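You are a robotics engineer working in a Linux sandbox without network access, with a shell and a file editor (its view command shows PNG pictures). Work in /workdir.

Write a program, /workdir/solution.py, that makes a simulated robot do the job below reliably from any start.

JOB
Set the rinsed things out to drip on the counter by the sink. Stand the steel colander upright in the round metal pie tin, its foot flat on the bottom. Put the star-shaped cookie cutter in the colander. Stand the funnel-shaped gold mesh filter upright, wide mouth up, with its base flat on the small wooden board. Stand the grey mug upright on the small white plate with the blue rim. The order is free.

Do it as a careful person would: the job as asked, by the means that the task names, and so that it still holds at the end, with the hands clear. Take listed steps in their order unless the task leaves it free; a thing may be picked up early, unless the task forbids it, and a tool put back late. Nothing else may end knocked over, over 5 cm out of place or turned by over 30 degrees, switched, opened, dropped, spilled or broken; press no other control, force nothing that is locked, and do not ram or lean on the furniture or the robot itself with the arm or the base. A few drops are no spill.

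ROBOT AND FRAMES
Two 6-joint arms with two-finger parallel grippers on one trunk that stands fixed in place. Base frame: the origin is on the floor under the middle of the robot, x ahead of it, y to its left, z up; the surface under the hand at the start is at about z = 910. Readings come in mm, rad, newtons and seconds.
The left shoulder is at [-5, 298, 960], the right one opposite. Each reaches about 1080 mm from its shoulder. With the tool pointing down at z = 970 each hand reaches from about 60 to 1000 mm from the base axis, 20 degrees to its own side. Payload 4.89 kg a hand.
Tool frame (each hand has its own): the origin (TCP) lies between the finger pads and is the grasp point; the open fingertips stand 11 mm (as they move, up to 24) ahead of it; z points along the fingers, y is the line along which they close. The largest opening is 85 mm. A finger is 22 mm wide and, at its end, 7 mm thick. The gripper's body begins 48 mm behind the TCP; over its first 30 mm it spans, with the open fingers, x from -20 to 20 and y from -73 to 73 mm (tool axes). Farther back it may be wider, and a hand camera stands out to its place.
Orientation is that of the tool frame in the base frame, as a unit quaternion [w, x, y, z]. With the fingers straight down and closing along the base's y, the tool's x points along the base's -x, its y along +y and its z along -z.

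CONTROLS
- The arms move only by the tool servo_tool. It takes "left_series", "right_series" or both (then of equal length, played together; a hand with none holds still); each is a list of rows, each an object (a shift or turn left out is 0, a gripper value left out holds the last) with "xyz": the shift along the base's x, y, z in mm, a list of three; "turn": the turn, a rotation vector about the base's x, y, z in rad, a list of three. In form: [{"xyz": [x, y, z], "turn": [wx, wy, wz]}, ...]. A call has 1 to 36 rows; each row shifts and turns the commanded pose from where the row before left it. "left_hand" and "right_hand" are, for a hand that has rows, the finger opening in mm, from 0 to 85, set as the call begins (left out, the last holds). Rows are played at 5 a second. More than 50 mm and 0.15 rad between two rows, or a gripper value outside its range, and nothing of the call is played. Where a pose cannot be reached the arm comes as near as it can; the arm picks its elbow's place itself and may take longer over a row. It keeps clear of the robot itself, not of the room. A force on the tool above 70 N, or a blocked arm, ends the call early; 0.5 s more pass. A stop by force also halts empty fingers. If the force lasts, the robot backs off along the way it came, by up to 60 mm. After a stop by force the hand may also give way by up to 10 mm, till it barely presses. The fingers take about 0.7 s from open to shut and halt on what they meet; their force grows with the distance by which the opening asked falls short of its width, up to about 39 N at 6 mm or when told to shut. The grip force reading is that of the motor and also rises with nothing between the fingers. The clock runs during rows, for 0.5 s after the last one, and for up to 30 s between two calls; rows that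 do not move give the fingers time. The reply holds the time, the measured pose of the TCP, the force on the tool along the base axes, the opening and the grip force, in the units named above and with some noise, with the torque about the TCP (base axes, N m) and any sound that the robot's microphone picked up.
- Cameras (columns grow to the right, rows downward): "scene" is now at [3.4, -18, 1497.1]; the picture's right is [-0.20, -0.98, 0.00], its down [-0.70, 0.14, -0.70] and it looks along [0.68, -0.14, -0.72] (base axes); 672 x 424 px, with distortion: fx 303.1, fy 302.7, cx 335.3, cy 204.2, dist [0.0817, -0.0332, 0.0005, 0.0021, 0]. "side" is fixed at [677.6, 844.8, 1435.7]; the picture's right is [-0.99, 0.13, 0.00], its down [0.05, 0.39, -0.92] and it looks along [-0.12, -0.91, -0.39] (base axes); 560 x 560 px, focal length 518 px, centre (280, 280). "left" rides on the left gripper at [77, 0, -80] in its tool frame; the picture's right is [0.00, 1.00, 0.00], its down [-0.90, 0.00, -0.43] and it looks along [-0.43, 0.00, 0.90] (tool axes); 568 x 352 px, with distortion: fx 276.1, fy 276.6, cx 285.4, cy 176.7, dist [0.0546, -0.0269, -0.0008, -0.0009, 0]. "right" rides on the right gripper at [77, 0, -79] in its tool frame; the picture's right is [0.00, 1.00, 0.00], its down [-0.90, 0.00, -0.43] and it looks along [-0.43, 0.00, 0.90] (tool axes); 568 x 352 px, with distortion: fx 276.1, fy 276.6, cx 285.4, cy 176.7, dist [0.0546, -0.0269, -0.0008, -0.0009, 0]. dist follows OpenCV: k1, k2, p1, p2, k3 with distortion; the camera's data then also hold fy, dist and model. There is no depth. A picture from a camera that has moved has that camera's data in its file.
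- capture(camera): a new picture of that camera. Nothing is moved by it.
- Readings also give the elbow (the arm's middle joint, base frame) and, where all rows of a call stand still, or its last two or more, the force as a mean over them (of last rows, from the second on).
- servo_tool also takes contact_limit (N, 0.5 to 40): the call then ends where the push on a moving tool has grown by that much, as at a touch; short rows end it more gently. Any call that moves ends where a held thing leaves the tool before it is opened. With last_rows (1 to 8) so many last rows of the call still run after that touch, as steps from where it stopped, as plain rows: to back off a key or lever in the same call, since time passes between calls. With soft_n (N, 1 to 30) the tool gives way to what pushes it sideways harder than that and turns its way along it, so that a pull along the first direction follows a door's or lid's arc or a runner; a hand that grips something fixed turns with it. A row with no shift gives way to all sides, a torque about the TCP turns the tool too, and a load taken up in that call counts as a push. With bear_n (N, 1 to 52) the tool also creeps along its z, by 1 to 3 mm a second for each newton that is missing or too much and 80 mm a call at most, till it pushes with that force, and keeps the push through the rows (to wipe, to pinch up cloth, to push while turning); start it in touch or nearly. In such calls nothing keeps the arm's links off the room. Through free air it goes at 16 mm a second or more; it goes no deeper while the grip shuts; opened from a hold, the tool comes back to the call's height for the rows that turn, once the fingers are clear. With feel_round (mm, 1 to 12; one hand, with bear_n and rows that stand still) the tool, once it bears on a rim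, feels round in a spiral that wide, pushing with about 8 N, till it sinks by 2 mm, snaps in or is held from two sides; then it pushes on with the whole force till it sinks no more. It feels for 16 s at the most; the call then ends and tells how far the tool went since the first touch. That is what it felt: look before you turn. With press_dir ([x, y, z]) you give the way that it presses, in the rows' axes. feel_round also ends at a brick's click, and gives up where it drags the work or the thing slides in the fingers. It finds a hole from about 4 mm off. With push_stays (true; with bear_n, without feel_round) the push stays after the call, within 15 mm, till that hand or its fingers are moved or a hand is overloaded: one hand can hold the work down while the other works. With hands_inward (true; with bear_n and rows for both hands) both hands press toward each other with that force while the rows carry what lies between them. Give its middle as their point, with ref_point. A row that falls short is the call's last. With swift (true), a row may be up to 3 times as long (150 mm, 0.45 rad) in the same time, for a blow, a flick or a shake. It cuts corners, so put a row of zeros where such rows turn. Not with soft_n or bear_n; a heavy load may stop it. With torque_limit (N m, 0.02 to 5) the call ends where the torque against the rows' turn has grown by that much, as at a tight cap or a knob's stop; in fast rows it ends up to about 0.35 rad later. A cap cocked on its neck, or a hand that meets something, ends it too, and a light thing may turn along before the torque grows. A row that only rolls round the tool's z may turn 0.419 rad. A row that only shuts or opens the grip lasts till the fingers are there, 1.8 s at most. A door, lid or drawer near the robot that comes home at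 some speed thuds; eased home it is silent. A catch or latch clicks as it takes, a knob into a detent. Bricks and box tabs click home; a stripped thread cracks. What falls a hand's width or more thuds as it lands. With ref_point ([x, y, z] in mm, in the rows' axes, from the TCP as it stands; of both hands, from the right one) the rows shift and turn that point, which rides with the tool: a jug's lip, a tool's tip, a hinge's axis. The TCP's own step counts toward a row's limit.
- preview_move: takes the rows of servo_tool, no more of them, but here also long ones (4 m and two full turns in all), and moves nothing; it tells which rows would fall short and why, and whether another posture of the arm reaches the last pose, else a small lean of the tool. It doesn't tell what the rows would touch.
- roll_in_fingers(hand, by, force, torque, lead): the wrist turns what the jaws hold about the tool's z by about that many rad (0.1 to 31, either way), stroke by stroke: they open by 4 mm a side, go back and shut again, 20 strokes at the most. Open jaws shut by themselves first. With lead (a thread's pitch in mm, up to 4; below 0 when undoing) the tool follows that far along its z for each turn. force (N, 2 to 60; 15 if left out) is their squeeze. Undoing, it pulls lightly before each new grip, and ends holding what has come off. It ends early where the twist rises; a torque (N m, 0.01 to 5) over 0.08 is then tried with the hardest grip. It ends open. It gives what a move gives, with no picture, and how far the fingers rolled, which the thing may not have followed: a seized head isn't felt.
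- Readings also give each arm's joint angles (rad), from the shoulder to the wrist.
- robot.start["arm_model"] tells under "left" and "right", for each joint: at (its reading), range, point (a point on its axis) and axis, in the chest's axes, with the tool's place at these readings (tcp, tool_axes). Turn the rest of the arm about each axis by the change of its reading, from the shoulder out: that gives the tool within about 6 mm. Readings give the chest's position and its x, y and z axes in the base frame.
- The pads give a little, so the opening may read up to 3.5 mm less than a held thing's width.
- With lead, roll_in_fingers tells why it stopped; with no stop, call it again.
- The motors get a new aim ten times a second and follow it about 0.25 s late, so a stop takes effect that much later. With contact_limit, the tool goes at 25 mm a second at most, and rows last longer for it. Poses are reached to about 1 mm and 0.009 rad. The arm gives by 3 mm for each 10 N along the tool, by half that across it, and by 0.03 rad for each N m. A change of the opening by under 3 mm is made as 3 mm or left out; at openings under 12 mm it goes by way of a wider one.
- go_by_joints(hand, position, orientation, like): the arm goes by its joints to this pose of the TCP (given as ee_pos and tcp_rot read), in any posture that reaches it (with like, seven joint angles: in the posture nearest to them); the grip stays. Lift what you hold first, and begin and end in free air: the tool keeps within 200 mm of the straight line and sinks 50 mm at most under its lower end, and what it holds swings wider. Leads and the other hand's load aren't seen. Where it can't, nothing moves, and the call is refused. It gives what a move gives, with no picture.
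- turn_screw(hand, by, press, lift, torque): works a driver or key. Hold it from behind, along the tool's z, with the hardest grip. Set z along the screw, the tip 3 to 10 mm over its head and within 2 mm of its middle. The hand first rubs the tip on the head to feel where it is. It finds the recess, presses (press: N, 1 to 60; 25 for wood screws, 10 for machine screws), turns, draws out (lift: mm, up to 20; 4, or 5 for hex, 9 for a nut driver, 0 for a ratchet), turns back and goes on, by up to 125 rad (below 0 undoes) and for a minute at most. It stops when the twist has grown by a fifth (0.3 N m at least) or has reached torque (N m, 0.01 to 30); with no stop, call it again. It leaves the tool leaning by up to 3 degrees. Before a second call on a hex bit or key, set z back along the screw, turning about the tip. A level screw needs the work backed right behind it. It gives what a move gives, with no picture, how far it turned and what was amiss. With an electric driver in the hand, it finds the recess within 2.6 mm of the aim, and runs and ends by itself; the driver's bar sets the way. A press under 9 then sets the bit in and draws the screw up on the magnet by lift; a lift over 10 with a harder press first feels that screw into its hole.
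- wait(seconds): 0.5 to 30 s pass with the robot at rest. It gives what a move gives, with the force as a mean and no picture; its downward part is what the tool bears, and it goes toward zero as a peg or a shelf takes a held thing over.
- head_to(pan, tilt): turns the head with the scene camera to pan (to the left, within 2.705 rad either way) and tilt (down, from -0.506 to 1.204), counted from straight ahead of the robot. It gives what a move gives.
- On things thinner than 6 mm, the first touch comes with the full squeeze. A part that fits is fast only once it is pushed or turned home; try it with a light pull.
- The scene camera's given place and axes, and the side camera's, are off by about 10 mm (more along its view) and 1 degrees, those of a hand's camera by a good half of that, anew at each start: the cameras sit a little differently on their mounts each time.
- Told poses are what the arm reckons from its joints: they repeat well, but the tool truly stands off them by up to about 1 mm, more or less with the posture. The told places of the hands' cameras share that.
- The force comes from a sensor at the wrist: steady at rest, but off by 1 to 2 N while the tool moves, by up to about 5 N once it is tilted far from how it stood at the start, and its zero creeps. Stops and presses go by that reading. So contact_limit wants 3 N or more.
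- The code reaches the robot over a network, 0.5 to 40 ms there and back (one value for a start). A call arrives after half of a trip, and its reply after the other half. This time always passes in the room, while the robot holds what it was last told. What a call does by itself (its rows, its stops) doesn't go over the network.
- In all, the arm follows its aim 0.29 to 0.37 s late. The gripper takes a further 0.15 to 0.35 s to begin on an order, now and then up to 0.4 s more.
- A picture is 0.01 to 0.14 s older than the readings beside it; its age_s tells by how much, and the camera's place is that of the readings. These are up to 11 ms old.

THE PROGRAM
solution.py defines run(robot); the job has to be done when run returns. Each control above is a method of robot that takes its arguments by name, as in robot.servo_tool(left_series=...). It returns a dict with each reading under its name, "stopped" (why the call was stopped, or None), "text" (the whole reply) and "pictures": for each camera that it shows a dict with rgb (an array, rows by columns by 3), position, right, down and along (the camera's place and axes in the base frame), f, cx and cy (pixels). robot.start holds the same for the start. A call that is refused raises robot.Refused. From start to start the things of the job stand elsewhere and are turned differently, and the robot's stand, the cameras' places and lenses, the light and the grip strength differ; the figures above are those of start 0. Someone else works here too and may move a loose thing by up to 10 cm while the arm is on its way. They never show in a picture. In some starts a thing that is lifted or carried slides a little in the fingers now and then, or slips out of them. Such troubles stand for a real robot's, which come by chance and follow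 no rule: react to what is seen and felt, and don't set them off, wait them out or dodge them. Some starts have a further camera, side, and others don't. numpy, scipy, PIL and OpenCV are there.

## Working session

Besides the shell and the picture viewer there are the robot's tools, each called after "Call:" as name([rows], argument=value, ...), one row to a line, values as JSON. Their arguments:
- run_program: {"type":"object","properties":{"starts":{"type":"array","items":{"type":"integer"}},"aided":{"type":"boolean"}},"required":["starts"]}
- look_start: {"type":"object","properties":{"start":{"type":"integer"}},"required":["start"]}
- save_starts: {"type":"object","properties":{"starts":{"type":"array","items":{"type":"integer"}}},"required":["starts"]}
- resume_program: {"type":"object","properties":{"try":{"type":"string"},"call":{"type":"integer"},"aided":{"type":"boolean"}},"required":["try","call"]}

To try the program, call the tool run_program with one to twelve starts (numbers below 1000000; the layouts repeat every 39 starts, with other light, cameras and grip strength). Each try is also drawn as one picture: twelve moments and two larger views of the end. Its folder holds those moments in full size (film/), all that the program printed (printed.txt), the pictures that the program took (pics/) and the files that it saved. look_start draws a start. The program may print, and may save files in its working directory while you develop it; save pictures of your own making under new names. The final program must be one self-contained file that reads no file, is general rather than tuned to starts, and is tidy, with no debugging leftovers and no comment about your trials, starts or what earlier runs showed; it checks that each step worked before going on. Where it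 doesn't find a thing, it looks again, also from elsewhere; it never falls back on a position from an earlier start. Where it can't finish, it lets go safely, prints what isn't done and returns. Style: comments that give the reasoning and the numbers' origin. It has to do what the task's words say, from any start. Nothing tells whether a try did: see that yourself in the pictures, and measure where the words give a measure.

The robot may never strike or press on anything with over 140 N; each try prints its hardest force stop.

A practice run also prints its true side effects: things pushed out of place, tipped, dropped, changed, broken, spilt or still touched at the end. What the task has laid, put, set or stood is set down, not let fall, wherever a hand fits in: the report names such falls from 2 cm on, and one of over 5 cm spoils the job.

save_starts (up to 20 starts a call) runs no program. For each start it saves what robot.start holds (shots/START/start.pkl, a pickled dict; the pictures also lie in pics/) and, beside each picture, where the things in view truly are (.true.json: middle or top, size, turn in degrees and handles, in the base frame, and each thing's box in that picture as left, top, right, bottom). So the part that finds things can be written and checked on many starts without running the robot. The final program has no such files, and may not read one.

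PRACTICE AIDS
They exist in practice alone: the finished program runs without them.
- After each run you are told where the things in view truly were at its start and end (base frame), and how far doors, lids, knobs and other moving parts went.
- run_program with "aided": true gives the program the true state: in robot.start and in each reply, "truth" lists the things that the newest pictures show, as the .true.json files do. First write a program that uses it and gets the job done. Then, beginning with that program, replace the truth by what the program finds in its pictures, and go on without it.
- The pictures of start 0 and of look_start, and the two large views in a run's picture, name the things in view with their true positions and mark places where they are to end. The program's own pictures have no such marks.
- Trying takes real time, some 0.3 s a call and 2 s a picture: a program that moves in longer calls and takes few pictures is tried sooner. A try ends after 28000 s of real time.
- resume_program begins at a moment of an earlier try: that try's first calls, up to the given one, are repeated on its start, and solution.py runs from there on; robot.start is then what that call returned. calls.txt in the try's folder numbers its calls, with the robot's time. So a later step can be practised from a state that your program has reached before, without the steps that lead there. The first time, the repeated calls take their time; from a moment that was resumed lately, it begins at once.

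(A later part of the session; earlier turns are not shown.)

```bash
cd /workdir/dev; cat parts/p0_head.py parts/p1_arm.py parts/p2_world.py
```

```text
"""Set the rinsed things out to drip.

The program finds the kitchen and the seven things by fitting their known
outlines to pictures, then moves four of them: it pinches each one, carries it
low and upright, sets it down by touch and looks at the result.

Units are mm, rad, N and s, in the robot's base frame unless a name says
otherwise.  The sizes of things and furniture were measured in pictures; where
they stand is found anew in every run.
"""
import contextlib
import itertools
from dataclasses import dataclass, field, replace
from functools import cached_property

import cv2
import numpy as np
from scipy import ndimage
from scipy.sparse.csgraph import dijkstra
from scipy.spatial.distance import cdist
from scipy.spatial.transform import Rotation

UP = np.array([0.0, 0.0, 1.0])
rad = np.radians


class Trouble(Exception):
    """A step did not work out; the message says what was seen or felt."""


class NoRoom(Trouble):
    """No clear way was found, so nothing was moved."""


class Stuck(Trouble):
    """Trying again will not help till something else has changed."""


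class Slipped(Trouble):
    """What was held has left the fingers."""


# ---------------------------------------------------------------- geometry

def unit(v):
    return v / np.maximum(np.linalg.norm(v, axis=-1, keepdims=True), 1e-9)


def dot(a, b):
    return (a * b).sum(-1)


def level(angle):
    """Level unit vector(s) that point this way."""
    return np.stack([np.cos(angle), np.sin(angle), np.zeros_like(angle, float)], -1)


def turn(vector):
    """Rotation matrices of rotation vectors, in any batch shape."""
    vector = np.asarray(vector, float)
    return Rotation.from_rotvec(vector.reshape(-1, 3)).as_matrix().reshape(vector.shape + (3,))


def yawed(angle):
    return turn(np.multiply.outer(angle, UP))


def turn_between(start, end):
    return Rotation.from_matrix(end @ start.T).as_rotvec()


def pose(place=(0, 0, 0), axes=np.eye(3)):
    """4 x 4 pose(s) from place(s) and axes."""
    place, axes = np.asarray(place, float), np.asarray(axes, float)
    out = np.zeros(np.broadcast_shapes(place.shape[:-1], axes.shape[:-2]) + (4, 4))
    out[..., :3, :3], out[..., :3, 3], out[..., 3, 3] = axes, place, 1
    return out


def apply(frame, points):
    """Points given in a frame, in its parent's axes; frames may come as a batch."""
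    return points @ np.swapaxes(frame[..., :3, :3], -1, -2) + frame[..., None, :3, 3]


def shifted(frame, by):
    return pose(frame[..., :3, 3] + by, frame[..., :3, :3])


def apart(a, b):
    """The distance and the angle between two poses."""
    return np.linalg.norm(a[:3, 3] - b[:3, 3]), np.linalg.norm(turn_between(a[:3, :3], b[:3, :3]))


def heading(frame):
    """How a frame is turned about the vertical, once it is righted the shortest way."""
    return np.arctan2(frame[1, 0] - frame[0, 1], frame[0, 0] + frame[1, 1])


def lean(frame):
    """Angle between a frame's z and the vertical."""
    return np.arccos(np.clip(frame[..., 2, 2], -1, 1))


inv = np.linalg.inv


# ---------------------------------------------------------------- the arms
# Lengths are read off robot.start["arm_model"]: the first axis stands at
# (60, +-420), the shoulder at z = 960; upper arm 425, forearm 392, then the
# wrist's steps of 134 (inward), 100 and 242 (to the TCP).

INWARD = {"left": -1.0, "right": 1.0}
# The joints are kept off the ends of their ranges, and off the stretched elbow and
# the flat wrist, where small steps of the tool need large steps of the joints.
JOINT_USE = np.array([[-1.7, 1.7], [-1.0, 1.7], [0.35, 2.6],
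                      [-0.9, 4.5], [0.45, 2.69], [-2.98, 2.98]])
# An idle arm waits folded before its own shoulder, fingers down, 200 mm over the counter.
PARKED = np.array([-0.25, -0.68, 2.07, 1.39, 1.571, 0.0])
FULL_OPEN = 85.0
PADS = 24                    # so many of a hand's balls, the first ones, cover its pads
# Those of the links' balls that cover the upper arm and the forearm, and how far
# the robot keeps its gripper from them.
OWN_ARM, OWN_GAP = np.r_[0:6, 18:31], np.repeat([50, 8], [6, 13])
CAMERA_PLACE = np.array([77.0, 0.0, -80.0])
CAMERA_AXES = np.array([[0, -0.903, -0.43], [1, 0, 0], [0, -0.43, 0.903]])


def shoulder(hand):
    return np.array([60.0, -420.0 * INWARD[hand], 960.0])


def joints_for(hand, tool):
    """Joint angles for tool pose(s), elbow up; an elbow angle of 0 means out of reach."""
    side, x, y, z = INWARD[hand], tool[..., :3, 0], tool[..., :3, 1], tool[..., :3, 2]
    wrist = tool[..., :3, 3] - 242 * z - shoulder(hand)
    radius = np.maximum(np.hypot(wrist[..., 0], wrist[..., 1]), 134)
    pan = np.arctan2(wrist[..., 1], wrist[..., 0]) - side * np.arcsin(134 / radius)
    ahead, across = level(pan), level(pan + np.pi / 2)
    step = unit(np.cross(z, across))
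    far, high = dot(wrist - 100 * step, ahead), (wrist - 100 * step)[..., 2]
    elbow = np.arccos(np.clip((far**2 + high**2 - 425**2 - 392**2) / (2 * 425 * 392), -1, 1))
    lift = np.arctan2(far, high) - np.arctan2(392 * np.sin(elbow), 425 + 392 * np.cos(elbow))
    pitch = lift + elbow - np.arctan2(-step[..., 2], dot(step, ahead))
    swing = np.arccos(np.clip(side * dot(z, across), -1, 1))
    roll = side * np.arctan2(dot(y, step), -dot(x, step))
    return np.stack([side * pan, lift, elbow, pitch, swing, roll], -1)


def arm_at(hand, joints):
    """Tool pose(s) and the links, as (from, to, radius, number of balls), at these angles."""
    side = INWARD[hand]
    pan, lift, elbow, pitch, swing, roll = (joints[..., i, None] for i in range(6))
    ahead, inward = level(side * pan[..., 0]), side * level(side * pan[..., 0] + np.pi / 2)
    base = shoulder(hand) + 0 * ahead
    knee = base + 425 * (np.sin(lift) * ahead + np.cos(lift) * UP)
    cuff = knee + 392 * (np.sin(lift + elbow) * ahead + np.cos(lift + elbow) * UP)
    dip = lift + elbow - pitch
    step = np.cos(dip) * ahead - np.sin(dip) * UP
    z = np.cos(swing) * inward - np.sin(swing) * (np.sin(dip) * ahead + np.cos(dip) * UP)
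    x = -np.cos(roll) * step + side * np.sin(roll) * np.cross(step, z)
    wrist = cuff + 134 * inward + 100 * step
    # Radii as seen in pictures of the arm, a little ample so that the balls
    # also cover the edges of the flat end caps.
    links = [(base + 138 * inward, knee + 138 * inward, 62, 6),
             (knee + 165 * inward, knee, 72, 3),
             (wrist - 128 * step, wrist - 50 * step, 54, 3),
             (wrist - 28 * z, wrist + 20 * z, 54, 2),
             (wrist + 55 * z, wrist + 140 * z, 44, 4),
             (knee, cuff, 50, 9),
             (cuff - 15 * inward, cuff + 134 * inward, 54, 4)]
    return pose(wrist + 242 * z, np.stack([x, np.cross(z, x), z], -1)), links


def fingertip(width):
    """How far the fingertips stand ahead of the TCP: 11 mm open, 24 shut, on 57.5 mm links."""
    return np.sqrt(57.5**2 - (width / 2 - 5.7)**2) - 33.0


def hand_balls(width):
    """Balls (x, y, z, radius) in the tool frame: PADS for the pads, then linkage and camera."""
    tip, half, shut = fingertip(width), width / 2, 1 - width / FULL_OPEN
    balls = [(x, s * (half + 4), tip - back, 4.5)
             for s in (-1, 1) for x in (-7.5, 0, 7.5) for back in (3.5, 13, 23, 33)]
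    for s, t in itertools.product((-1, 1), repeat=2):
        balls += [(5 * t, s * (half + 11), tip - 32, 7),
                  (14 * t, s * (half + 7.5), tip - 45, 6),
                  (6 * t, s * (half + 24), tip - 50, 10),
                  (9 * t, s * (half / 2 + 10), tip / 2 - 62, 13),
                  (4 * t, s * (half / 2 + 40), -63 + 17 * shut, 14),
                  (4 * t, s * (60 - 6 * shut), -86 + 20 * shut, 16)]
    balls += [(0, 0, -92, 40), (50, 0, -100, 16)]
    balls += [(x, y, z, 20) for x, z in ((74, -94), (92, -88)) for y in (-12, 12)]
    return np.array(balls, float)


def arm_balls(hand, joints, width):
    """Tool pose(s), and centres and radii of balls that cover the hand and then the arm."""
    tool, links = arm_at(hand, joints)
    gripper = hand_balls(width)
    centres, radii = [apply(tool, gripper[:, :3])], [gripper[:, 3]]
    for start, end, radius, count in links:
        centres.append(np.linspace(start, end, count, axis=-2))
        radii.append(np.full(count, radius))
    return tool, np.concatenate(centres, -2), np.concatenate(radii)


# ---------------------------------------------------------------- the kitchen and the things
# The kitchen's own frame lies on the floor under the counter's inner corner:
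# x toward the back wall, y along the counter toward the sink.

COUNTER, LEDGE = 910.0, 921.0       # heights of the counter and of the sink's ledge
SINK = (50, 588, 770, 1600)         # the ledge's outline: x from, to, y from, to
BASINS = (75, 475, 790, 1600)
WALL = 612.0                        # face of the backsplash


def box(x0, x1, y0, y1, z0, z1, origin=(0, 0, 0), angle=0.0, rounded=0.0):
    """(pose, half sizes, edge radius) of a box with these limits in a frame that may be turned."""
    low, high = np.array([x0, y0, z0], float), np.array([x1, y1, z1], float)
    return pose(origin, yawed(angle)) @ pose((low + high) / 2), (high - low) / 2, rounded


WORKTOPS = [box(0, 640, -640, 2200, 0, COUNTER), box(-750, 0, -640, 0, 0, COUNTER),
            box(*SINK, 800, LEDGE)]
FURNITURE = [
    box(WALL, 900, -640, 2200, 0, 2400),                          # wall with switches
    box(308, 640, -10, 716, 1303, 2200),                          # wall cabinet
    box(286, 640, -10, 700, 1330, 2200),                          # its doors
    box(255, 640, -10, 700, 1560, 2200),                          # their handles
    box(-20, 400, -430, 10, 1303, 2200, (310, -6, 0), rad(-45)),  # corner cabinet
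    box(-750, 30, -640, -285, 1303, 2200),                        # cabinets of the side wall
    box(-5, 340, -480, 8, COUNTER, 1186, (304, -14, 0), rad(-45)),  # microwave
    box(-45, 0, -480, -270, 940, 1170, (304, -14, 0), rad(-45)),  # its handle and dials
    box(565, 640, -50, 20, COUNTER, 1100),                        # its plug and lead
    box(555, 640, 740, 1700, 1120, 2200),                         # curtains
    box(488, 556, 998, 1360, LEDGE, 1008),                        # taps
    box(-20, 215, -18, 18, 1085, 1228, (523, 1174, 0), rad(-135)),  # spout
    box(-20, 20, -20, 20, LEDGE, 1100, (523, 1174, 0)),           # its foot
    box(-17, 17, -17, 17, 900, 1040, (522, 976, 0), rounded=16),  # sprayer
]
# The robot's mast with the head, and the deck that carries the arms (base frame).
TRUNK = [box(-150, 70, -95, 95, 0, 1600), box(-250, 200, -560, 560, 0, 800)]


def box_gap(frame, half, rounded, points):
    """Distance of points from a box, below 0 inside it."""
    out = np.abs((points - frame[:3, 3]) @ frame[:3, :3]) - half + rounded
    return np.linalg.norm(np.maximum(out, 0), axis=-1) + np.minimum(out.max(-1), 0) - rounded


def ring(radius, height, count=72, oval=0.0):
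    """Points round a level circle; with oval, so much longer along x and shorter along y."""
    angle = np.arange(count) * 2 * np.pi / count
    return level(angle) * [radius + oval, radius - oval, 0] + height * UP


def chain(corners, step):
    """Points at most a step apart along a line through these corners."""
    corners = np.asarray(corners, float)
    legs = [np.linspace(a, b, int(np.ceil(np.linalg.norm(b - a) / step)), endpoint=False)
            for a, b in zip(corners, corners[1:])]
    return np.vstack(legs + [corners[-1:]])


@dataclass(eq=False)
class Thing:
    """A loose thing.  Its frame lies in the middle of its foot, with x toward a handle."""
    name: str
    profile: list            # (radius, height) along the middle of its wall, out from the axis
    wall: float              # half the wall's thickness
    floor: float             # height of its inner bottom
    handles: np.ndarray = field(default_factory=lambda: np.empty((0, 3)))
    handle_radius: float = 0.0
    pose: np.ndarray = None
    # Its pose over the spot that it stands on.  Only the cutter may stay as it fell.
    rest: np.ndarray = field(default_factory=lambda: np.eye(4))

    @property
    def footing(self):
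        return self.pose @ inv(self.rest)

    @property
    def place(self):
        return self.footing[:3, 3]

    @property
    def stance(self):
        """x, y, z of its foot, and its yaw."""
        return np.r_[self.place, heading(self.footing)]

    @property
    def radius(self):
        return max(r for r, _ in self.profile) + self.wall

    @property
    def height(self):
        return max(z for _, z in self.profile) + self.wall

    @property
    def side(self):
        """The profile from the foot's edge up."""
        return np.array(self.profile[2 if self.name == "colander" else 1:], float)

    @property
    def foot(self):
        return self.side[0, 0]

    def pose_at(self, stance):
        return pose(stance[..., :3], yawed(stance[..., 3])) @ self.rest

    def resting(self, axes):
        """Its pose with these axes when its lowest point is at the origin's level."""
        return pose((self.wall - (self.hull @ axes[2]).min()) * UP, axes)

    def encloses(self, points):
        """Whether points in its own frame are inside its wall, were that to go on upward."""
        radii, heights = self.side.T
        return (np.hypot(points[..., 0], points[..., 1])
                < np.interp(points[..., 2], heights, radii, left=0) - 1)

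    def hides(self, points, eye):
        """Whether its own wall lies between these points and an eye, all in its own frame."""
        step = self.radius / 25
        rays = points + step * np.arange(3, 70)[:, None, None] * unit(eye - points)
        inside = self.encloses(rays)
        walled = (rays[..., 2] < self.height - 3) & ((rays[..., 2] > 1) | (self.floor > 0))
        return ((inside[1:] != inside[:-1]) & walled[1:] & walled[:-1]).any(0)

    def covers(self, places, radius=None):
        """Whether places lie over the thing, or within this radius of its axis."""
        return np.linalg.norm((places - self.place)[..., :2], axis=-1) < (radius or self.radius)

    @cached_property
    def hull(self):
        """Points on its wall, 18 mm apart at most, in its own frame."""
        return np.vstack([ring(r, z, int(r / 2.8) + 4) for r, z in chain(self.profile[1:], 18)])

    @cached_property
    def balls(self):
        return (np.vstack([self.hull, self.handles]),
                np.r_[[self.wall] * len(self.hull), [self.handle_radius] * len(self.handles)])

    def body_gap(self, local):
        flat = np.stack([np.hypot(local[:, 0], local[:, 1]), local[:, 2]], -1)[:, None]
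        corners = np.array(self.profile, float)
        start, leg = corners[:-1], np.diff(corners, axis=0)
        along = np.clip(dot(flat - start, leg) / dot(leg, leg), 0, 1)
        return np.linalg.norm(flat - start - along[..., None] * leg, axis=-1).min(-1) - self.wall

    def gap(self, points):
        """Distance of points (n x 3) from the thing."""
        local = apply(inv(self.pose), points)
        gap = self.body_gap(local)
        for centre in self.handles:
            gap = np.minimum(gap, np.linalg.norm(local - centre, axis=-1) - self.handle_radius)
        return gap


def star(height):
    """The corners of the cutter's wall, once round, from a point on its x."""
    radii = np.where(np.arange(11) % 2, 14.0, 29.5)
    return level(np.arange(11) * np.pi / 5) * radii[:, None] + height * UP


class Cutter(Thing):
    @cached_property
    def hull(self):
        return np.vstack([star(1), star(19)])

    def encloses(self, points):
        point, notch = star(0)[:2]
        folded = np.abs((np.arctan2(points[..., 1], points[..., 0]) + rad(36)) % rad(72) - rad(36))
        inward = np.cross(UP, notch - point)
        return np.hypot(points[..., 0], points[..., 1]) * (level(folded) @ inward) > point @ inward


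class Board(Thing):
    HALF = np.array([60.0, 120.0, 6.0])

    @property
    def hull(self):
        return np.array(list(itertools.product((-1, 1), (-1, 1), (0, 2)))) * self.HALF

    def covers(self, places, radius=None):
        return (np.abs((places - self.place) @ self.pose[:3, :2]) < self.HALF[:2]).all(-1)

    def body_gap(self, local):
        return box_gap(pose(6 * UP), self.HALF, 0, local)


COLANDER_LOOP = np.array([(111, -36, 120), (140, -31, 121), (147.5, -22, 121),
                          (147.5, 22, 121), (140, 31, 121), (111, 36, 120)], float)
MUG_LOOP = np.array([(39, 0, 80.2), (54, 0, 81), (63, 0, 78.3), (69.4, 0, 69), (69.6, 0, 43),
                     (65.5, 0, 32.5), (57, 0, 27.5), (39, 0, 22.5)])


def make_things():
    loop = chain(COLANDER_LOOP, 14)
    things = [
        Thing("colander", [(0, 21), (54, 21), (60, 1.5), (54, 21.1), (76, 37), (92, 58),
                           (103, 84), (113, 121), (118.5, 123.5)], 1.5, 22.5,
              np.vstack([loop, -loop * [1, 1, -1]]), 5.0),
        Thing("pie tin", [(0, 2.3), (70, 2.3), (90, 16), (108, 31.5)], 2.3, 4.6),
        Cutter("cutter", [(0, 19), (29.5, 19), (29.5, 1)], 1.0, 0.0),
        Thing("filter", [(0, 1), (22, 1), (54.5, 68)], 1.0, 2.0),
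        Board("board", [(0, 6), (128, 6)], 6.0, 12.0),
        Thing("mug", [(0, 2), (36, 2), (37.7, 93)], 2.0, 6.0, chain(MUG_LOOP, 14), 7.5),
        Thing("plate", [(0, 4), (50, 4), (84, 13.5)], 3.5, 7.6),
    ]
    return {thing.name: thing for thing in things}


# What goes where, and what else a thing may come to stand on if it slips out of the fingers.
GOALS = {"cutter": "colander", "colander": "pie tin", "filter": "board", "mug": "plate"}
HOLDERS = {"cutter": ("colander", "pie tin", "board", "plate"), "colander": ("pie tin",),
           "filter": ("board", "plate"), "mug": ("plate",)}


# How far a thing may sink in the fingers between two looks.  The colander's weight levers
# the pinch open, and the cutter is hidden by the pads.
SAG = {"colander": 16.0, "cutter": 16.0, "filter": 8.0, "mug": 8.0}


@dataclass
class Grip:
    tool: np.ndarray         # in the thing's frame
    opening: float           # on the way in and out
    closed: float            # about what the fingers will read
    way_in: float            # the fingers come and go along their own axis, this far
    awkward: float           # a cost, in mm of gap that it would be worth to avoid it


class Load:
    """A thing with the hand and the grip that take it."""

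    def __init__(self, thing, hand, grip):
        self.thing, self.hand, self.grip = thing, hand, grip
        self.in_hand = inv(grip.tool)        # its pose in the tool frame, as last seen
        self.sag = SAG[thing.name]
        self.sight = None                    # the last picture of it, and its pose then
        self.trail = []                      # the stances that it has come by since it was lifted

    def tool_at(self, stance):
        """The tool pose(s) that hold it upright at stance(s)."""
        return self.thing.pose_at(stance) @ inv(self.in_hand)


class World:
    """Where everything is believed to be, and how much room an arm has in it."""
    FAR = 60.0               # gaps are not told apart beyond this

    def __init__(self):
        self.kitchen = None
        self.surveyed = False
        self.things = make_things()
        self.arms = {}       # hand: (joint angles, opening)
        self.doubted = set()  # things that may not be where they were last seen
        self.astray = set()  # things that left the fingers unplanned, and may rest in any way

    def known(self):
        return [thing for thing in self.things.values() if thing.pose is not None]

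    def holder(self, thing, place):
        """What a thing at this place is in or on, if not on the worktop."""
        under = [other for other in self.holders(thing) if other.covers(place)
                 and 0.6 * other.floor - 1 < place[2] - other.place[2] < other.floor + 40]
        return max(under, key=lambda other: other.place[2] + other.floor, default=None)

    def riders(self, thing):
        """What is carried along with a thing."""
        return [other for other in self.known()
                if thing.name in GOALS and self.holder(other, other.place) is thing]

    def move(self, thing, to):
        """Give a thing a new pose; what it holds goes along."""
        for rider in self.riders(thing):
            rider.pose = to @ inv(thing.pose) @ rider.pose
        thing.pose = to

    def holders(self, thing):
        return [self.things[name] for name in HOLDERS.get(thing.name, ())
                if self.things[name].pose is not None]

    def levels(self, thing):
        """(holder, height, area of the kitchen) for all that a thing may stand on."""
        found = [(None, COUNTER, (0, WALL, -640, SINK[2])), (None, LEDGE, SINK)]
        for other in self.holders(thing):
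            x, y, _ = self.in_kitchen(other.place)
            found.append((other, other.place[2] + other.floor,
                          np.array([x, x, y, y]) + other.radius * np.array([-1, 1, -1, 1])))
        return found

    def free_for(self, thing, places, holder):
        """Where the middle of a thing can be: on its holder, or beside the other things."""
        if holder:
            return holder.covers(places)
        free = ~self.over(BASINS, places, -20)
        for other in self.known():
            if other is not thing and thing not in self.holders(other):
                free &= ~other.covers(places, other.foot)
        return free

    def in_kitchen(self, points):
        return (points - self.kitchen[:3, 3]) @ self.kitchen[:3, :3]

    def over(self, area, points, margin=0.0):
        x, y, _ = np.moveaxis(self.in_kitchen(points), -1, 0)
        return ((x > area[0] - margin) & (x < area[1] + margin)
                & (y > area[2] - margin) & (y < area[3] + margin))

    def ground(self, points):
        return np.where(self.over(SINK, points), LEDGE, COUNTER)

    def room(self, hand, joints, width, load=None, at=(), alone=False, but=()):
        """The smallest gap round the arm and its load, for a batch of joint angles.

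        at names the things that the hand is working at: the pads and the load may touch
        them and the worktop, and the rest of the gripper may come 8 mm nearer to them.
        alone takes the other arm as parked, which it will be when this one moves.  The things
        in but are left out.
        """
        tool, centres, radii = arm_balls(hand, joints, width)
        index, gripper = np.arange(len(radii)), len(hand_balls(width))
        allowance = np.select([index < PADS, index < gripper], [self.FAR, 8.0], 0.0)
        # The robot halts of itself where the gripper comes near its own arm.
        own = (np.linalg.norm(centres[:, :gripper, None] - centres[:, None, gripper + OWN_ARM], axis=-1)
               - radii[:gripper, None] - radii[gripper + OWN_ARM] - OWN_GAP).min((1, 2))
        if load:
            points, sizes = load.thing.balls
            sunk = apply(tool @ load.in_hand, points) - load.sag * UP
            centres = np.concatenate([centres, sunk], -2)
            radii, allowance = np.r_[radii, sizes], np.r_[allowance, 0 * sizes + self.FAR]
        gaps = np.full(centres.shape[:2], self.FAR)

        def meet(low, high, gap_of, allowed=0.0):
            pad = radii[:, None] + self.FAR
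            near = ((centres > low - pad) & (centres < high + pad)).all(-1)
            less = np.broadcast_to(radii - allowed, gaps.shape)[near]
            gaps[near] = np.minimum(gaps[near], gap_of(centres[near]) - less)

        def meet_box(frame, half, rounded=0.0, **how):
            span = np.abs(frame[:3, :3]) @ half
            meet(frame[:3, 3] - span, frame[:3, 3] + span,
                 lambda points: box_gap(frame, half, rounded, points), **how)

        for frame, *size in WORKTOPS:
            meet_box(self.kitchen @ frame, *size, allowed=allowance * bool(at))
        for frame, *size in FURNITURE:
            # From the first pictures alone the kitchen may be 12 mm off.
            meet_box(self.kitchen @ frame, *size, allowed=0 if self.surveyed else -12)
        for part in TRUNK:
            meet_box(*part)
        carried = [load.thing, *self.riders(load.thing)] if load else []
        for thing in self.known():
            if thing not in (*carried, *but):
                points = apply(thing.pose, thing.balls[0])
                meet(points.min(0), points.max(0), thing.gap, allowance * (thing.name in at))
        if not self.surveyed:
            # Till the things have been looked for, keep above the tallest one: the colander in the tin.
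            meet_box(self.kitchen @ WORKTOPS[0][0], WORKTOPS[0][1] + 130 * UP)
        for other, (angles, opening) in self.arms.items():
            if other != hand:
                angles = PARKED if alone else angles
                _, theirs, sizes = arm_balls(other, angles, opening)
                theirs, sizes = theirs[sizes > 12], sizes[sizes > 12] + 25
                theirs, sizes = np.vstack([theirs, arm_at(other, angles)[0][:3, 3]]), np.r_[sizes, 70]
                meet((theirs - sizes[:, None]).min(0), (theirs + sizes[:, None]).max(0),
                     lambda points: (cdist(points, theirs) - sizes).min(-1))
        # The ends of the joints' use count as walls too, at 500 mm a rad.
        return np.min([gaps.min(-1), own, 10 + 500 * spare(joints)], 0)


def spare(joints):
    """How far the joints are inside their range of use."""
    return np.minimum(joints - JOINT_USE[:, 0], JOINT_USE[:, 1] - joints).min(-1)
```

```bash
cd /workdir/dev; cat parts/p3_see.py
```

```text
# ---------------------------------------------------------------- pictures and outlines
# Everything is found by its edges, in logarithmic channels: their steps do not
# change with the brightness or the colour cast of a camera.

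LIGHT, WARMTH = 0, 1


@dataclass
class Outline:
    """Points on edges, in the frame of what they belong to."""
    points: np.ndarray
    along: np.ndarray        # the way that the edge runs
    across: np.ndarray       # the way across it
    channel: np.ndarray
    rise: np.ndarray         # +1 or -1 if the channel rises or falls that way, 0 if either
    aside: np.ndarray        # for tubes: their flanks are seen this far beside the points

    def __add__(self, other):
        return Outline(*(np.concatenate(pair) for pair in zip(vars(self).values(), vars(other).values())))

    def __getitem__(self, which):
        return Outline(*(part[which] for part in vars(self).values()))

    def moved(self, frame):
        return replace(self, points=apply(frame, self.points), along=self.along @ frame[:3, :3].T,
                       across=self.across @ frame[:3, :3].T)


def edge(points, channel=LIGHT, rise=0, aside=0.0, face=UP):
    """An outline through these points; across is to its right, seen from the face's side."""
    along = unit(np.gradient(points, axis=0))
    same = np.ones(len(points), int)
    return Outline(points, along, unit(np.cross(along, face)),
                   same * channel, same * rise, same * float(aside))


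def sides(corners, step, **kind):
    """Straight edges between corners, without the corners themselves."""
    legs = [edge(chain([a, b], step)[1:-1], **kind) for a, b in zip(corners, corners[1:])]
    return sum(legs[1:], legs[0])


def tube(points, radius):
    return edge(points, aside=radius) + edge(points, aside=-radius)


def pad_outline(width):
    """The light grey flanks of the two pads, which face the hand camera (tool frame)."""
    x, front, back, parts = 11.0, fingertip(width) - 2.9, fingertip(width) - 37.9, []
    for s in (-1, 1):
        inner, outer = s * (width / 2 + 1.3), s * (width / 2 + 6.6)
        how = dict(step=1.2, face=np.array([s, 0.0, 0.0]))
        parts += [sides([(x, outer, front - 11), (x, outer, back), (x, inner, back),
                         (x, inner, front)], rise=1, **how),
                  sides([(x, inner, front), (x, outer, front)], **how)]
    return sum(parts[1:], parts[0])


class View:
    """One picture.  mount is the correction to the told camera pose, shared by its camera."""

    def __init__(self, picture, mount, tool=None, width=None):
        axes = np.array([picture["right"], picture["down"], picture["along"]], float).T
        self.told = pose(picture["position"], Rotation.from_matrix(axes).as_matrix())
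        self.mount, self.tool, self.width = mount, tool, width
        self.focal = np.array([picture["f"], picture.get("fy", picture["f"])])
        self.middle = np.array([picture["cx"], picture["cy"]])
        self.lens = picture.get("dist", np.zeros(5))
        rgb = cv2.GaussianBlur(np.asarray(picture["rgb"], np.float32), (0, 0), 0.7)
        # The added floor keeps the grain of dark parts from looking like edges.
        rgb += 3 + 0.2 * np.median(rgb)
        warmth = np.log((rgb[..., 0] + rgb[..., 1]) / (2 * rgb[..., 2]))
        self.channels = np.dstack([np.log(rgb.mean(-1)), warmth - np.median(warmth)])
        self.slopes = [slopes(self.channels[..., c], 0.7) for c in (LIGHT, WARMTH)]
        self.grain = np.array([np.median(np.linalg.norm(s, axis=-1)) for s in self.slopes])
        self.size = np.array(rgb.shape[1::-1])
        self.blocked = np.zeros(rgb.shape[:2], np.uint8)

    @property
    def pose(self):
        return self.told @ self.mount.pose

    def pixels(self, seen):
        """Pixels of points in camera axes; far off the picture for what the lens cannot see."""
        flat = seen[..., :2] / np.maximum(seen[..., 2:], 1e-3)
        x, y = flat[..., 0], flat[..., 1]
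        k1, k2, p1, p2, k3 = self.lens
        r2 = np.minimum(x * x + y * y, 2.0)
        grow = 1 + r2 * (k1 + r2 * (k2 + r2 * k3))
        skew = np.where(r2 < 2.0, 2 * (p1 * y + p2 * x), 0)
        bent = flat * (grow + skew)[..., None] + r2[..., None] * [p2, p1]
        return np.clip(bent * self.focal + self.middle, -3000, 3000).astype(np.float32)

    def project(self, points):
        return self.pixels((points - self.pose[:3, 3]) @ self.pose[:3, :3])

    def paint_balls(self, mask, centres, radii):
        seen = apply(inv(self.pose), centres)
        sphere = np.vstack([ring(np.cos(a), np.sin(a), 10) for a in (-1.1, -0.4, 0.4, 1.1)])
        for centre, radius in zip(seen, radii):
            if centre[2] > radius:
                self.paint_hull(mask, centre + 1.1 * radius * sphere)

    def paint_hull(self, mask, seen):
        seen = seen[seen[:, 2] > 5]
        if len(seen) > 2:
            cv2.fillConvexPoly(mask, cv2.convexHull(self.pixels(seen).astype(np.int32)), 1)

    def trace(self, outline, frame):
        """An outline in this picture: pixels, edge normals, and the points in camera axes."""
        local = inv(self.pose) @ frame
        seen = apply(local, outline.points)
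        pixels = self.pixels(seen)
        run, over = (self.pixels(apply(local, outline.points + way)) - pixels
                     for way in (outline.along, outline.across))
        normal = unit(run[..., ::-1] * [1, -1])
        normal *= np.where(dot(normal, over) < 0, -1, 1)[..., None]
        scale = self.focal[0] / np.maximum(seen[..., 2], 1e-3)
        return pixels + normal * (outline.aside * scale)[..., None], normal, seen

    def open_at(self, pixels, mask):
        inside = ((pixels > 3) & (pixels < self.size - 4)).all(-1)
        return inside & (sample(mask, pixels, cv2.INTER_NEAREST) == 0)

    def support(self, outline, pixels, normal):
        """From -1 to 1: how well the picture bears an edge out at these pixels; clutter gives 0."""
        warm = outline.channel == WARMTH
        slope = np.where(warm[:, None], *(sample(self.slopes[c], pixels) for c in (WARMTH, LIGHT)))
        rise, total = dot(slope, normal), dot(slope, slope)
        full = total + (2 * self.grain[outline.channel] + FAINT)**2
        return np.where(outline.rise == 0, 2 * rise**2 - total,
                        outline.rise * rise * np.abs(rise)) / full

    def match(self, outline, frame, mask):
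        """Summed support for an outline at a pose (or batch), and how many points were seen."""
        pixels, normal, _ = self.trace(outline, frame)
        seen = self.open_at(pixels, mask)
        return (self.support(outline, pixels, normal) * seen).sum(-1), seen.sum(-1)


# Edges count once they are steeper than the grain and than 1 % a pixel.
FAINT = 0.01


def slopes(image, blur):
    image = cv2.GaussianBlur(image, (0, 0), blur)
    return np.dstack([cv2.Sobel(image, cv2.CV_32F, 1, 0), cv2.Sobel(image, cv2.CV_32F, 0, 1)]) / 8


def sample(image, pixels, how=cv2.INTER_LINEAR):
    maps = np.asarray(pixels, np.float32).reshape(-1, pixels.shape[-2], 2)
    values = cv2.remap(image, maps, None, how, borderMode=cv2.BORDER_REPLICATE)
    return values.reshape(pixels.shape[:-1] + image.shape[2:])


@dataclass(eq=False)
class Unknown:
    """A pose to be fitted, with how far each of x, y, z and the three turns may stray."""
    pose: np.ndarray
    spread: tuple = (0,) * 6

    def __post_init__(self):
        self.prior = self.pose.copy()


@dataclass
class Sighting:
    view: View
    what: Unknown
    outline: Outline
    mask: np.ndarray


def nearest_edges(sighting, reach):
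    """Offsets (mm) from an outline to the best edges within reach, with their derivatives."""
    view, outline = sighting.view, sighting.outline
    pixels, normal, seen = view.trace(outline, sighting.what.pose)
    keep = view.open_at(pixels, sighting.mask)
    if not keep.any():
        return None
    outline, pixels, normal, seen = outline[keep], pixels[keep], normal[keep], seen[keep]
    scale = view.focal[0] / seen[:, 2]
    steps = np.linspace(-1, 1, 33)[:, None]
    span = np.clip(reach * scale, 1.5, 14)
    probes = pixels + (steps * span)[..., None] * normal
    rise = np.where(outline.channel == WARMTH,
                    *(dot(sample(view.slopes[c], probes), normal) for c in (WARMTH, LIGHT)))
    rise = np.where(outline.rise == 0, np.abs(rise), rise * outline.rise)
    support = view.support(outline, probes, normal)
    peak = (rise[1:-1] >= rise[2:]) & (rise[1:-1] > rise[:-2])
    merit = (np.maximum(support, 0) * np.sqrt(np.abs(rise)) * np.exp(-1.5 * steps**2))[1:-1] * peak
    best, each = merit.argmax(0) + 1, np.arange(len(pixels))
    offset = steps[best, 0] * span / scale
    # An edge is good to half a pixel, and the outlines to about 0.7 mm.
    weight = np.maximum(support[best, each], 0) * (merit.max(0) > 0) / (0.5 + (0.5 / scale)**2)
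    push = np.c_[normal, -dot(normal, seen[:, :2]) / seen[:, 2]]
    own = push @ (inv(view.pose) @ sighting.what.pose)[:3, :3]
    return (offset, weight, np.c_[own, np.cross(outline.points, own)],
            -np.c_[push, np.cross(seen, push)])


def fit(sightings, free, reaches=(5, 4, 3, 2.5, 2, 2)):
    """Move the free poses (things, kitchen, camera mounts) till the outlines lie on edges."""
    slot = {unknown: np.arange(6) + 6 * i for i, unknown in enumerate(free)}
    firmness = 1 / np.maximum(np.concatenate([u.spread for u in free]), 1e-6)**2
    for reach in reaches:
        strayed = [inv(u.prior) @ u.pose for u in free]
        matrix = np.diag(firmness)
        vector = -firmness * np.concatenate(
            [np.r_[s[:3, 3], turn_between(np.eye(3), s[:3, :3])] for s in strayed])
        for sighting in sightings:
            found = nearest_edges(sighting, reach)
            if found is None:
                continue
            offset, weight, by_pose, by_mount = found
            # Errors along one outline hang together: it counts as 30 points at most.
            weight = weight / (1 + (2 * offset / reach)**2) * min(1, 30 / len(offset))
            rows = np.zeros((len(offset), len(vector)))
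            for unknown, part in ((sighting.what, by_pose), (sighting.view.mount, by_mount)):
                if unknown in slot:
                    rows[:, slot[unknown]] = part
            matrix += rows.T @ (rows * weight[:, None])
            vector += rows.T @ (weight * offset)
        step = np.linalg.solve(matrix, vector)
        for unknown in free:
            move = step[slot[unknown]]
            unknown.pose = unknown.pose @ pose(move[:3], turn(move[3:]))


def fit_mount(view):
    """Find how a hand camera sits on its mount from where its picture shows the pads."""
    outline, clear = pad_outline(view.width), 0 * view.blocked
    # The camera may sit 12 mm to a side and, more along its view, 24 mm ahead or back.
    sideways, ahead = np.arange(-12, 12.1, 0.8), np.arange(-24, 24.1, 1.5)
    shifts = np.array(list(itertools.product(sideways, sideways, ahead)))
    trials = shifted(view.tool, -shifts @ view.pose[:3, :3].T)
    scores = np.concatenate([view.match(outline[::2], part, clear)[0]
                             for part in np.array_split(trials, 8)])
    view.mount.pose = view.mount.pose @ pose(shifts[scores.argmax()])
    fit([Sighting(view, Unknown(view.tool), outline, clear)], [view.mount],
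        (1.5, 1.5, 1.2, 1, 1, 1))
    total, count = view.match(outline, view.tool, clear)
    return total / max(count, 1)
```

```bash
cd /workdir/dev; cat parts/p4_find.py
```

```text
class Chart:
    """Pictures laid on level planes over an area, in which outlines are searched."""

    def __init__(self, views, mask_of, frame, area, step=2.0):
        self.views, self.mask_of, self.frame, self.step = views, mask_of, frame, step
        x, y = np.meshgrid(np.arange(*area[:2], step), np.arange(*area[2:], step))
        self.places = np.dstack([x, y, 0 * x]) @ frame[:3, :3].T + frame[:3, 3]
        self.layers = {}

    def layer(self, height, channel):
        """Summed over the views: edge directions, edge directions up to their sign, cover."""
        if (height, channel) not in self.layers:
            total = np.zeros((5,) + self.places.shape[:2], np.float32)
            for view in self.views:
                pixels = view.project(self.places + height * UP)
                seen = view.open_at(pixels, self.mask_of(view, height))
                if seen.sum() < 100:
                    continue
                zoom = np.linalg.norm(np.gradient(pixels, axis=1), axis=-1)
                image = cv2.GaussianBlur(view.channels[..., channel], (0, 0),
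                                         max(0.3, 0.4 * np.median(zoom[seen])))
                x, y = np.moveaxis(slopes(sample(image, pixels), 1.0), -1, 0)
                steep = np.hypot(x, y)
                full = steep**2 + (2 * np.median(steep[seen]) + FAINT)**2
                trust = seen * np.minimum(zoom / 1.5, 1)**2       # far pictures count less
                total += np.array([x * steep, y * steep, x * x - y * y, 2 * x * y, full]) * trust / full
            self.layers[height, channel] = total
        return self.layers[height, channel]

    def search(self, outline, ground, yaws):
        """For each yaw and place the score of the outline, standing at that height."""
        rows, columns = self.places.shape[:2]
        scores = np.zeros((len(yaws), rows, columns), np.float32)
        for score, yaw in zip(scores, yaws):
            cover = np.full_like(score, 0.5 * len(outline.points))   # little seen, little trust
            across = outline.across @ yawed(yaw).T
            points = outline.points @ yawed(yaw).T + across * outline.aside[:, None]
            for (x, y, z), (u, v, _), channel, rise in zip(points, across, outline.channel,
                                                           outline.rise):
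                i, j = round(y / self.step), round(x / self.step)
                if abs(i) >= rows or abs(j) >= columns:
                    continue
                into = np.s_[max(-i, 0):rows - max(i, 0), max(-j, 0):columns - max(j, 0)]
                part = self.layer(ground + round(z), channel)[
                    :, max(i, 0):rows + min(i, 0), max(j, 0):columns + min(j, 0)]
                if rise:
                    score[into] += float(rise * u) * part[0] + float(rise * v) * part[1]
                else:
                    score[into] += float(u * u - v * v) * part[2] + float(2 * u * v) * part[3]
                cover[into] += part[4]
            score /= cover
        return scores

    def peaks(self, scores, ground, yaws, count=1):
        """(score, pose) of the highest peaks of these scores that lie 20 mm apart."""
        top = scores.max(0)
        cells = np.argwhere((top > 0) & (top == ndimage.maximum_filter(top, round(40 / self.step))))
        return [(top[i, j], pose(self.places[i, j] + ground * UP,
                                 self.frame[:3, :3] @ yawed(yaws[scores[:, i, j].argmax()])))
                for i, j in sorted(cells, key=lambda cell: -top[tuple(cell)])[:count]]


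def trust(sighting):
    """Near pictures count more."""
    return min(330 / apart(sighting.view.pose, sighting.what.pose)[0], 1)**4


def credit(sightings, change=np.eye(4), doubt=0.15):
    """From 0 to 1: how well the pictures bear an outline out, after each of these changes.

    So that a glimpse gets little credit, a share of the outline (doubt) is added as unsupported.
    """
    total, count = 0.0, doubt * len(sightings[0].outline.points)
    for sighting in sightings:
        support, seen = sighting.view.match(sighting.outline, sighting.what.pose @ change,
                                            sighting.mask)
        total, count = total + trust(sighting) * support, count + trust(sighting) * seen
    return total / count


def changes(*ranges):
    """All poses with x, y, z and the three turns taken from these six lists."""
    grid = np.array(list(itertools.product(*ranges)), float)
    return pose(grid[:, :3], turn(grid[:, 3:]))


def settle(sightings, trials):
    """Take the best of these changes to what is sighted, then fit it; returns its credit."""
    what = sightings[0].what
    what.pose = what.pose @ trials[credit(sightings, trials).argmax()]
    what.prior = what.pose
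    fit(sightings, [what], (3, 2.5, 2, 2))
    return credit(sightings)


def darkness(sightings):
    """How much darker the cutter's inside is than its surroundings, on three quarters of them."""
    best = 0.0
    for sighting in sightings:
        view, frame = sighting.view, sighting.what.pose
        inside, around = (view.project(apply(frame, points))
                          for points in (ring(6, 12, 12), ring(46, 4, 24)))
        seen = view.open_at(around, sighting.mask)
        if view.open_at(inside, sighting.mask).all() and seen.sum() > 12:
            light = view.channels[..., LIGHT]
            best = max(best, np.percentile(sample(light, around)[seen], 25)
                       - sample(light, inside).mean())
    return best


def line(start, end, rise, step=20):
    return sides([start, end], step, rise=rise)


# Edges as they lie in pictures averaged in each frame; rise tells which side is lighter.
KITCHEN_OUTLINE = sum([
    line((1, 0, 909), (1, 1500, 909), -1, 50),         # dark seam along the counter's front
    line((7, 0, 909), (7, 1500, 909), 1, 50),
    line((-220, 2, 915), (-10, 2, 915), -1),           # the same round the corner
    line((50, 800, 915), (50, 1500, 915), 1, 30),      # outside of the sink
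    line((80, 764, 923), (560, 764, 923), -1),
    line((93, 820, 915), (93, 1160, 915), -1),         # first basin
    line((100, 809, 917), (455, 809, 917), 1),
    line((458, 820, 911), (458, 1160, 911), 1),
    line((100, 1154, 911), (455, 1154, 911), -1),
    line((100, 1206, 923), (455, 1206, 923), 1),       # second basin
    line((605, 0, 915), (605, 700, 915), 1, 30),       # foot of the backsplash
    line((101, -222, 924), (299, -24, 924), 1, 12),    # front of the microwave
], edge(ring(39.4, 735, 24) + [275.4, 982, 0], rise=1))   # drain
BOARD_TOP = np.array([(1, 1, 1), (-1, 1, 1), (-1, -1, 1), (1, -1, 1), (1, 1, 1)]) * [61, 121, 8]
OUTLINES = {     # in the order of search: the plainest first, since what is found masks the rest
    "colander": edge(ring(112.6, 120.8), rise=1) + edge(ring(119.3, 125.3)),
    "plate": edge(ring(84.1, 16.1, 48), WARMTH, 1) + edge(ring(78.2, 14.1, 48), WARMTH, -1),
    "filter": edge(ring(56, 67.5, 48), WARMTH, -1) + edge(ring(54.6, 69, 48)),
    "pie tin": edge(ring(109.6, 31.7)),
    "board": sides(BOARD_TOP, 10, channel=WARMTH, rise=-1),
    "mug": edge(ring(35.2, 97, 36), rise=1) + edge(ring(40, 96.5, 36)),
    "cutter": sides(star(20.5), 4) + sides(star(0.5), 6) + edge(ring(32, 5, 40), rise=1),
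}
# Midway between the credit of true places and that of the best false ones.
CREDIBLE = {"colander": 0.4, "plate": 0.45, "filter": 0.45, "pie tin": 0.42, "board": 0.55,
            "mug": 0.38, "cutter": 0.22}
CREDIBLE_CLOSE = {"colander": 0.25, "plate": 0.32, "filter": 0.38, "pie tin": 0.3, "board": 0.38,
                  "mug": 0.32, "cutter": 0.23}
CREDIBLE_ASKEW = {"colander": 0.3, "filter": 0.42, "mug": 0.42, "cutter": 0.3}
# Outlines that are not round are tried in these yaws; handles are looked for afterwards.
YAWS = {"board": rad(np.arange(0, 180, 4)), "cutter": rad(np.arange(0, 72, 8))}
_loop = chain(COLANDER_LOOP, 4)[3:-3]
MUG_HANDLE = chain(MUG_LOOP, 5)[2:-2]
HANDLES = {"colander": tube(_loop, 2.0) + tube(_loop * [-1, 1, 1], 2.0),
           "mug": tube(MUG_HANDLE, 5.7)}


# From close by a rim may be seen edge on; the flanks and the bottom then carry the fit.
CLOSE_RINGS = {
    "colander": edge(ring(112.7, 121, 120)) + edge(ring(119.3, 125.5, 120)) + edge(ring(58.5, 23, 24)),
    "filter": (edge(ring(54.5, 69, 48)) + edge(ring(55.9, 67.2, 48), WARMTH, -1)
               + edge(ring(22.8, 0, 24), WARMTH, -1)),
    "mug": edge(ring(37.2, 0.5, 30)),
    "cutter": sum((sides([a, b], 4, face=np.cross(UP, unit(a)))
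                   for a, b in zip(star(0)[1:], star(20)[1:])),
                  sides(star(20), 4) + sides(star(0), 4)),
}


def flanks(eye, profile, **kind):
    """Where the sight lines from an eye graze a round wall with this profile."""
    radius, height = chain(profile, 4).T
    flare = np.gradient(radius) / np.gradient(height)
    cosine = (radius + flare * (eye[2] - height)) / np.hypot(*eye[:2])
    parts = []
    for side in (-1, 1):
        out = level(np.arctan2(eye[1], eye[0]) + side * np.arccos(np.clip(cosine, -1, 1)))
        part = edge(out * radius[:, None] + np.outer(height, UP), **kind)
        parts.append(replace(part, along=unit(out * flare[:, None] + UP),
                             across=unit(out - np.outer(flare, UP)))[np.abs(cosine) < 0.97])
    return parts[0] + parts[1]


def tube_flanks(eye, points, radius):
    """Where the sight lines from an eye graze a tube through these points."""
    middle = edge(points)
    out = unit(np.cross(middle.along, points - eye))
    return (replace(middle, points=points + radius * out, across=out)
            + replace(middle, points=points - radius * out, across=-out))


def close_outline(thing, frame, view, handle=True):
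    """The edges that a thing at this pose shows to a near camera."""
    if thing.name not in CLOSE_RINGS:
        return OUTLINES[thing.name]
    eye, outline = (inv(frame) @ view.pose)[:3, 3], CLOSE_RINGS[thing.name]
    if thing.name == "mug":
        lip = tube_flanks(eye, ring(37.6, 94.4, 72), 2.4)      # its underside is part of the wall
        outline = outline + lip[lip.across[:, 2] > -0.3]
        if handle:
            outline = outline + tube_flanks(eye, MUG_HANDLE, 5.7)
    outline = outline[~thing.hides(outline.points, eye)]
    if thing.name == "mug":
        return outline + flanks(eye, [(38.1, 8), (40.0, 92)])
    if thing.name == "filter":
        return outline + flanks(eye, [(24.5, 3), (54.3, 65)], channel=WARMTH, rise=-1)
    if thing.name == "colander":
        return outline + flanks(eye, [(88.3, 36), (95.6, 54), (102.2, 72), (108.3, 90), (113.7, 108)])
    return outline


# How far a thing can lean before it rolls over: the filter's side lies at 64 degrees.
STEEPEST = {"colander": 31, "filter": 76, "mug": 101, "cutter": 41}


def attitudes(thing):
    """Poses in which a thing may rest on the origin's level; its rim moves 9 mm between them."""
    step = min(9 / thing.radius, rad(10))
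    rolls = rad(np.arange(0, 72, 12)) if thing.name == "cutter" else [0.0]
    axes = [turn(tilt * level(way)) @ yawed(roll)
            for tilt in np.arange(0, rad(STEEPEST[thing.name]), step) for roll in rolls
            for way in np.linspace(0, 2 * np.pi, int(2 * np.pi * np.sin(tilt) / step) + 1, endpoint=False)]
    if thing.name == "cutter":       # it also stands on two of its points
        axes += [yawed(way) @ turn([0, -tilt, 0])
                 for tilt in rad([78, 90]) for way in rad(np.arange(0, 360, 6))]
    return [thing.resting(each) for each in axes]


def askew_guesses(thing, views, mask_of, place, reach):
    """Poses near a place in which the pictures may show a thing that leans or lies; best first."""
    size, step = reach + thing.radius + thing.height / 2, 2.0 if thing.name == "cutter" else 3.0
    area = np.repeat(place[:2], 2) + size * np.array([-1, 1, -1, 1])
    charts = [Chart([view], mask_of, np.eye(4), area, step) for view in views]
    # It may rest on other things, up to the tin's rim.  Raised by so much, it shows
    # in each picture as it would on the counter, but farther from that camera.
    places = charts[0].places + np.multiply.outer(COUNTER + np.arange(0, 37, 4), UP)[:, None, None]
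    allowed, cells = np.linalg.norm((places - place)[..., :2], axis=-1) < reach, []
    for view in views:
        eye = view.pose[:3, 3] - thing.height / 2 * UP
        behind = eye + (places - eye) * (eye[2] - COUNTER) / (eye[2] - places[..., 2:])
        cells.append((behind[..., :2] - area[::2]) / step)
    guesses = []
    for rest in attitudes(thing):
        frame, total = shifted(rest, np.r_[place[:2], COUNTER]), 0
        for view, chart, cell in zip(views, charts, cells):
            outline = close_outline(thing, frame, view, handle=False).moved(rest)[::2]
            # A chart shows each edge as its shadow, cast from the camera on a level plane.
            sight = frame[:3, 3] - view.pose[:3, 3]
            along, across = (way - np.outer(way[:, 2], sight / sight[2])
                             for way in (outline.along, outline.across))
            normal = unit(np.cross(along, UP))
            outline = replace(outline, across=normal * np.sign(dot(normal, across))[:, None])
            total = total + allowed * sample(chart.search(outline, COUNTER, [0.0])[0], cell)
        guesses.append((total.max(), shifted(rest, places.reshape(-1, 3)[total.argmax()])))
    return [where for _, where in sorted(guesses, key=lambda guess: -guess[0])]


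# The inside of the colander, which is dotted with holes.
BOWL = np.vstack([ring(r, z, int(1.5 * r) + 1) for r, z in
                  chain([(0, 19), (52, 19), (76, 38), (91, 58), (102, 84), (111, 116)], 4)])


def track_holes(colander, before, was, view, guesses):
    """(share of holes that agree, pose) of the colander, from an earlier picture and its pose then.

    The hand that holds it sees too little of its outline to tell a slide from a sag.
    """
    old, new = (np.uint8(127 + 127 * np.tanh(2 * (light - cv2.GaussianBlur(light, (0, 0), 8))))
                for light in (before.channels[..., LIGHT], view.channels[..., LIGHT]))
    mask = cv2.dilate(before.blocked | view.blocked, np.ones((11, 11)))
    points = BOWL[before.open_at(before.project(apply(was, BOWL)), mask)
                  & ~colander.hides(BOWL, (inv(was) @ before.pose)[:3, 3])]
    if len(points) < 100:
        return 0.0, None
    corner = sample(cv2.cornerMinEigenVal(old, 7), before.project(apply(was, points)))
    points = points[corner > np.percentile(corner, 75)]
    matrix = np.array([[view.focal[0], 0, view.middle[0]], [0, view.focal[1], view.middle[1]], [0, 0, 1]])
    best = 0.0, None
    for where in guesses:
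        for levels in (3, 1):
            pixels = cv2.calcOpticalFlowPyrLK(
                old, new, before.project(apply(was, points)), view.project(apply(where, points)),
                winSize=(21, 21), maxLevel=levels, flags=cv2.OPTFLOW_USE_INITIAL_FLOW)[0]
            solved, twist, shift, agreeing = cv2.solvePnPRansac(
                points, pixels, matrix, np.array(view.lens), reprojectionError=1.5, iterationsCount=200)
            if solved:
                where = view.pose @ pose(shift.ravel(), turn(twist.ravel()))
        if solved and len(agreeing) / len(points) > best[0]:
            best = len(agreeing) / len(points), where
        if best[0] > 0.5:
            break
    return best
```

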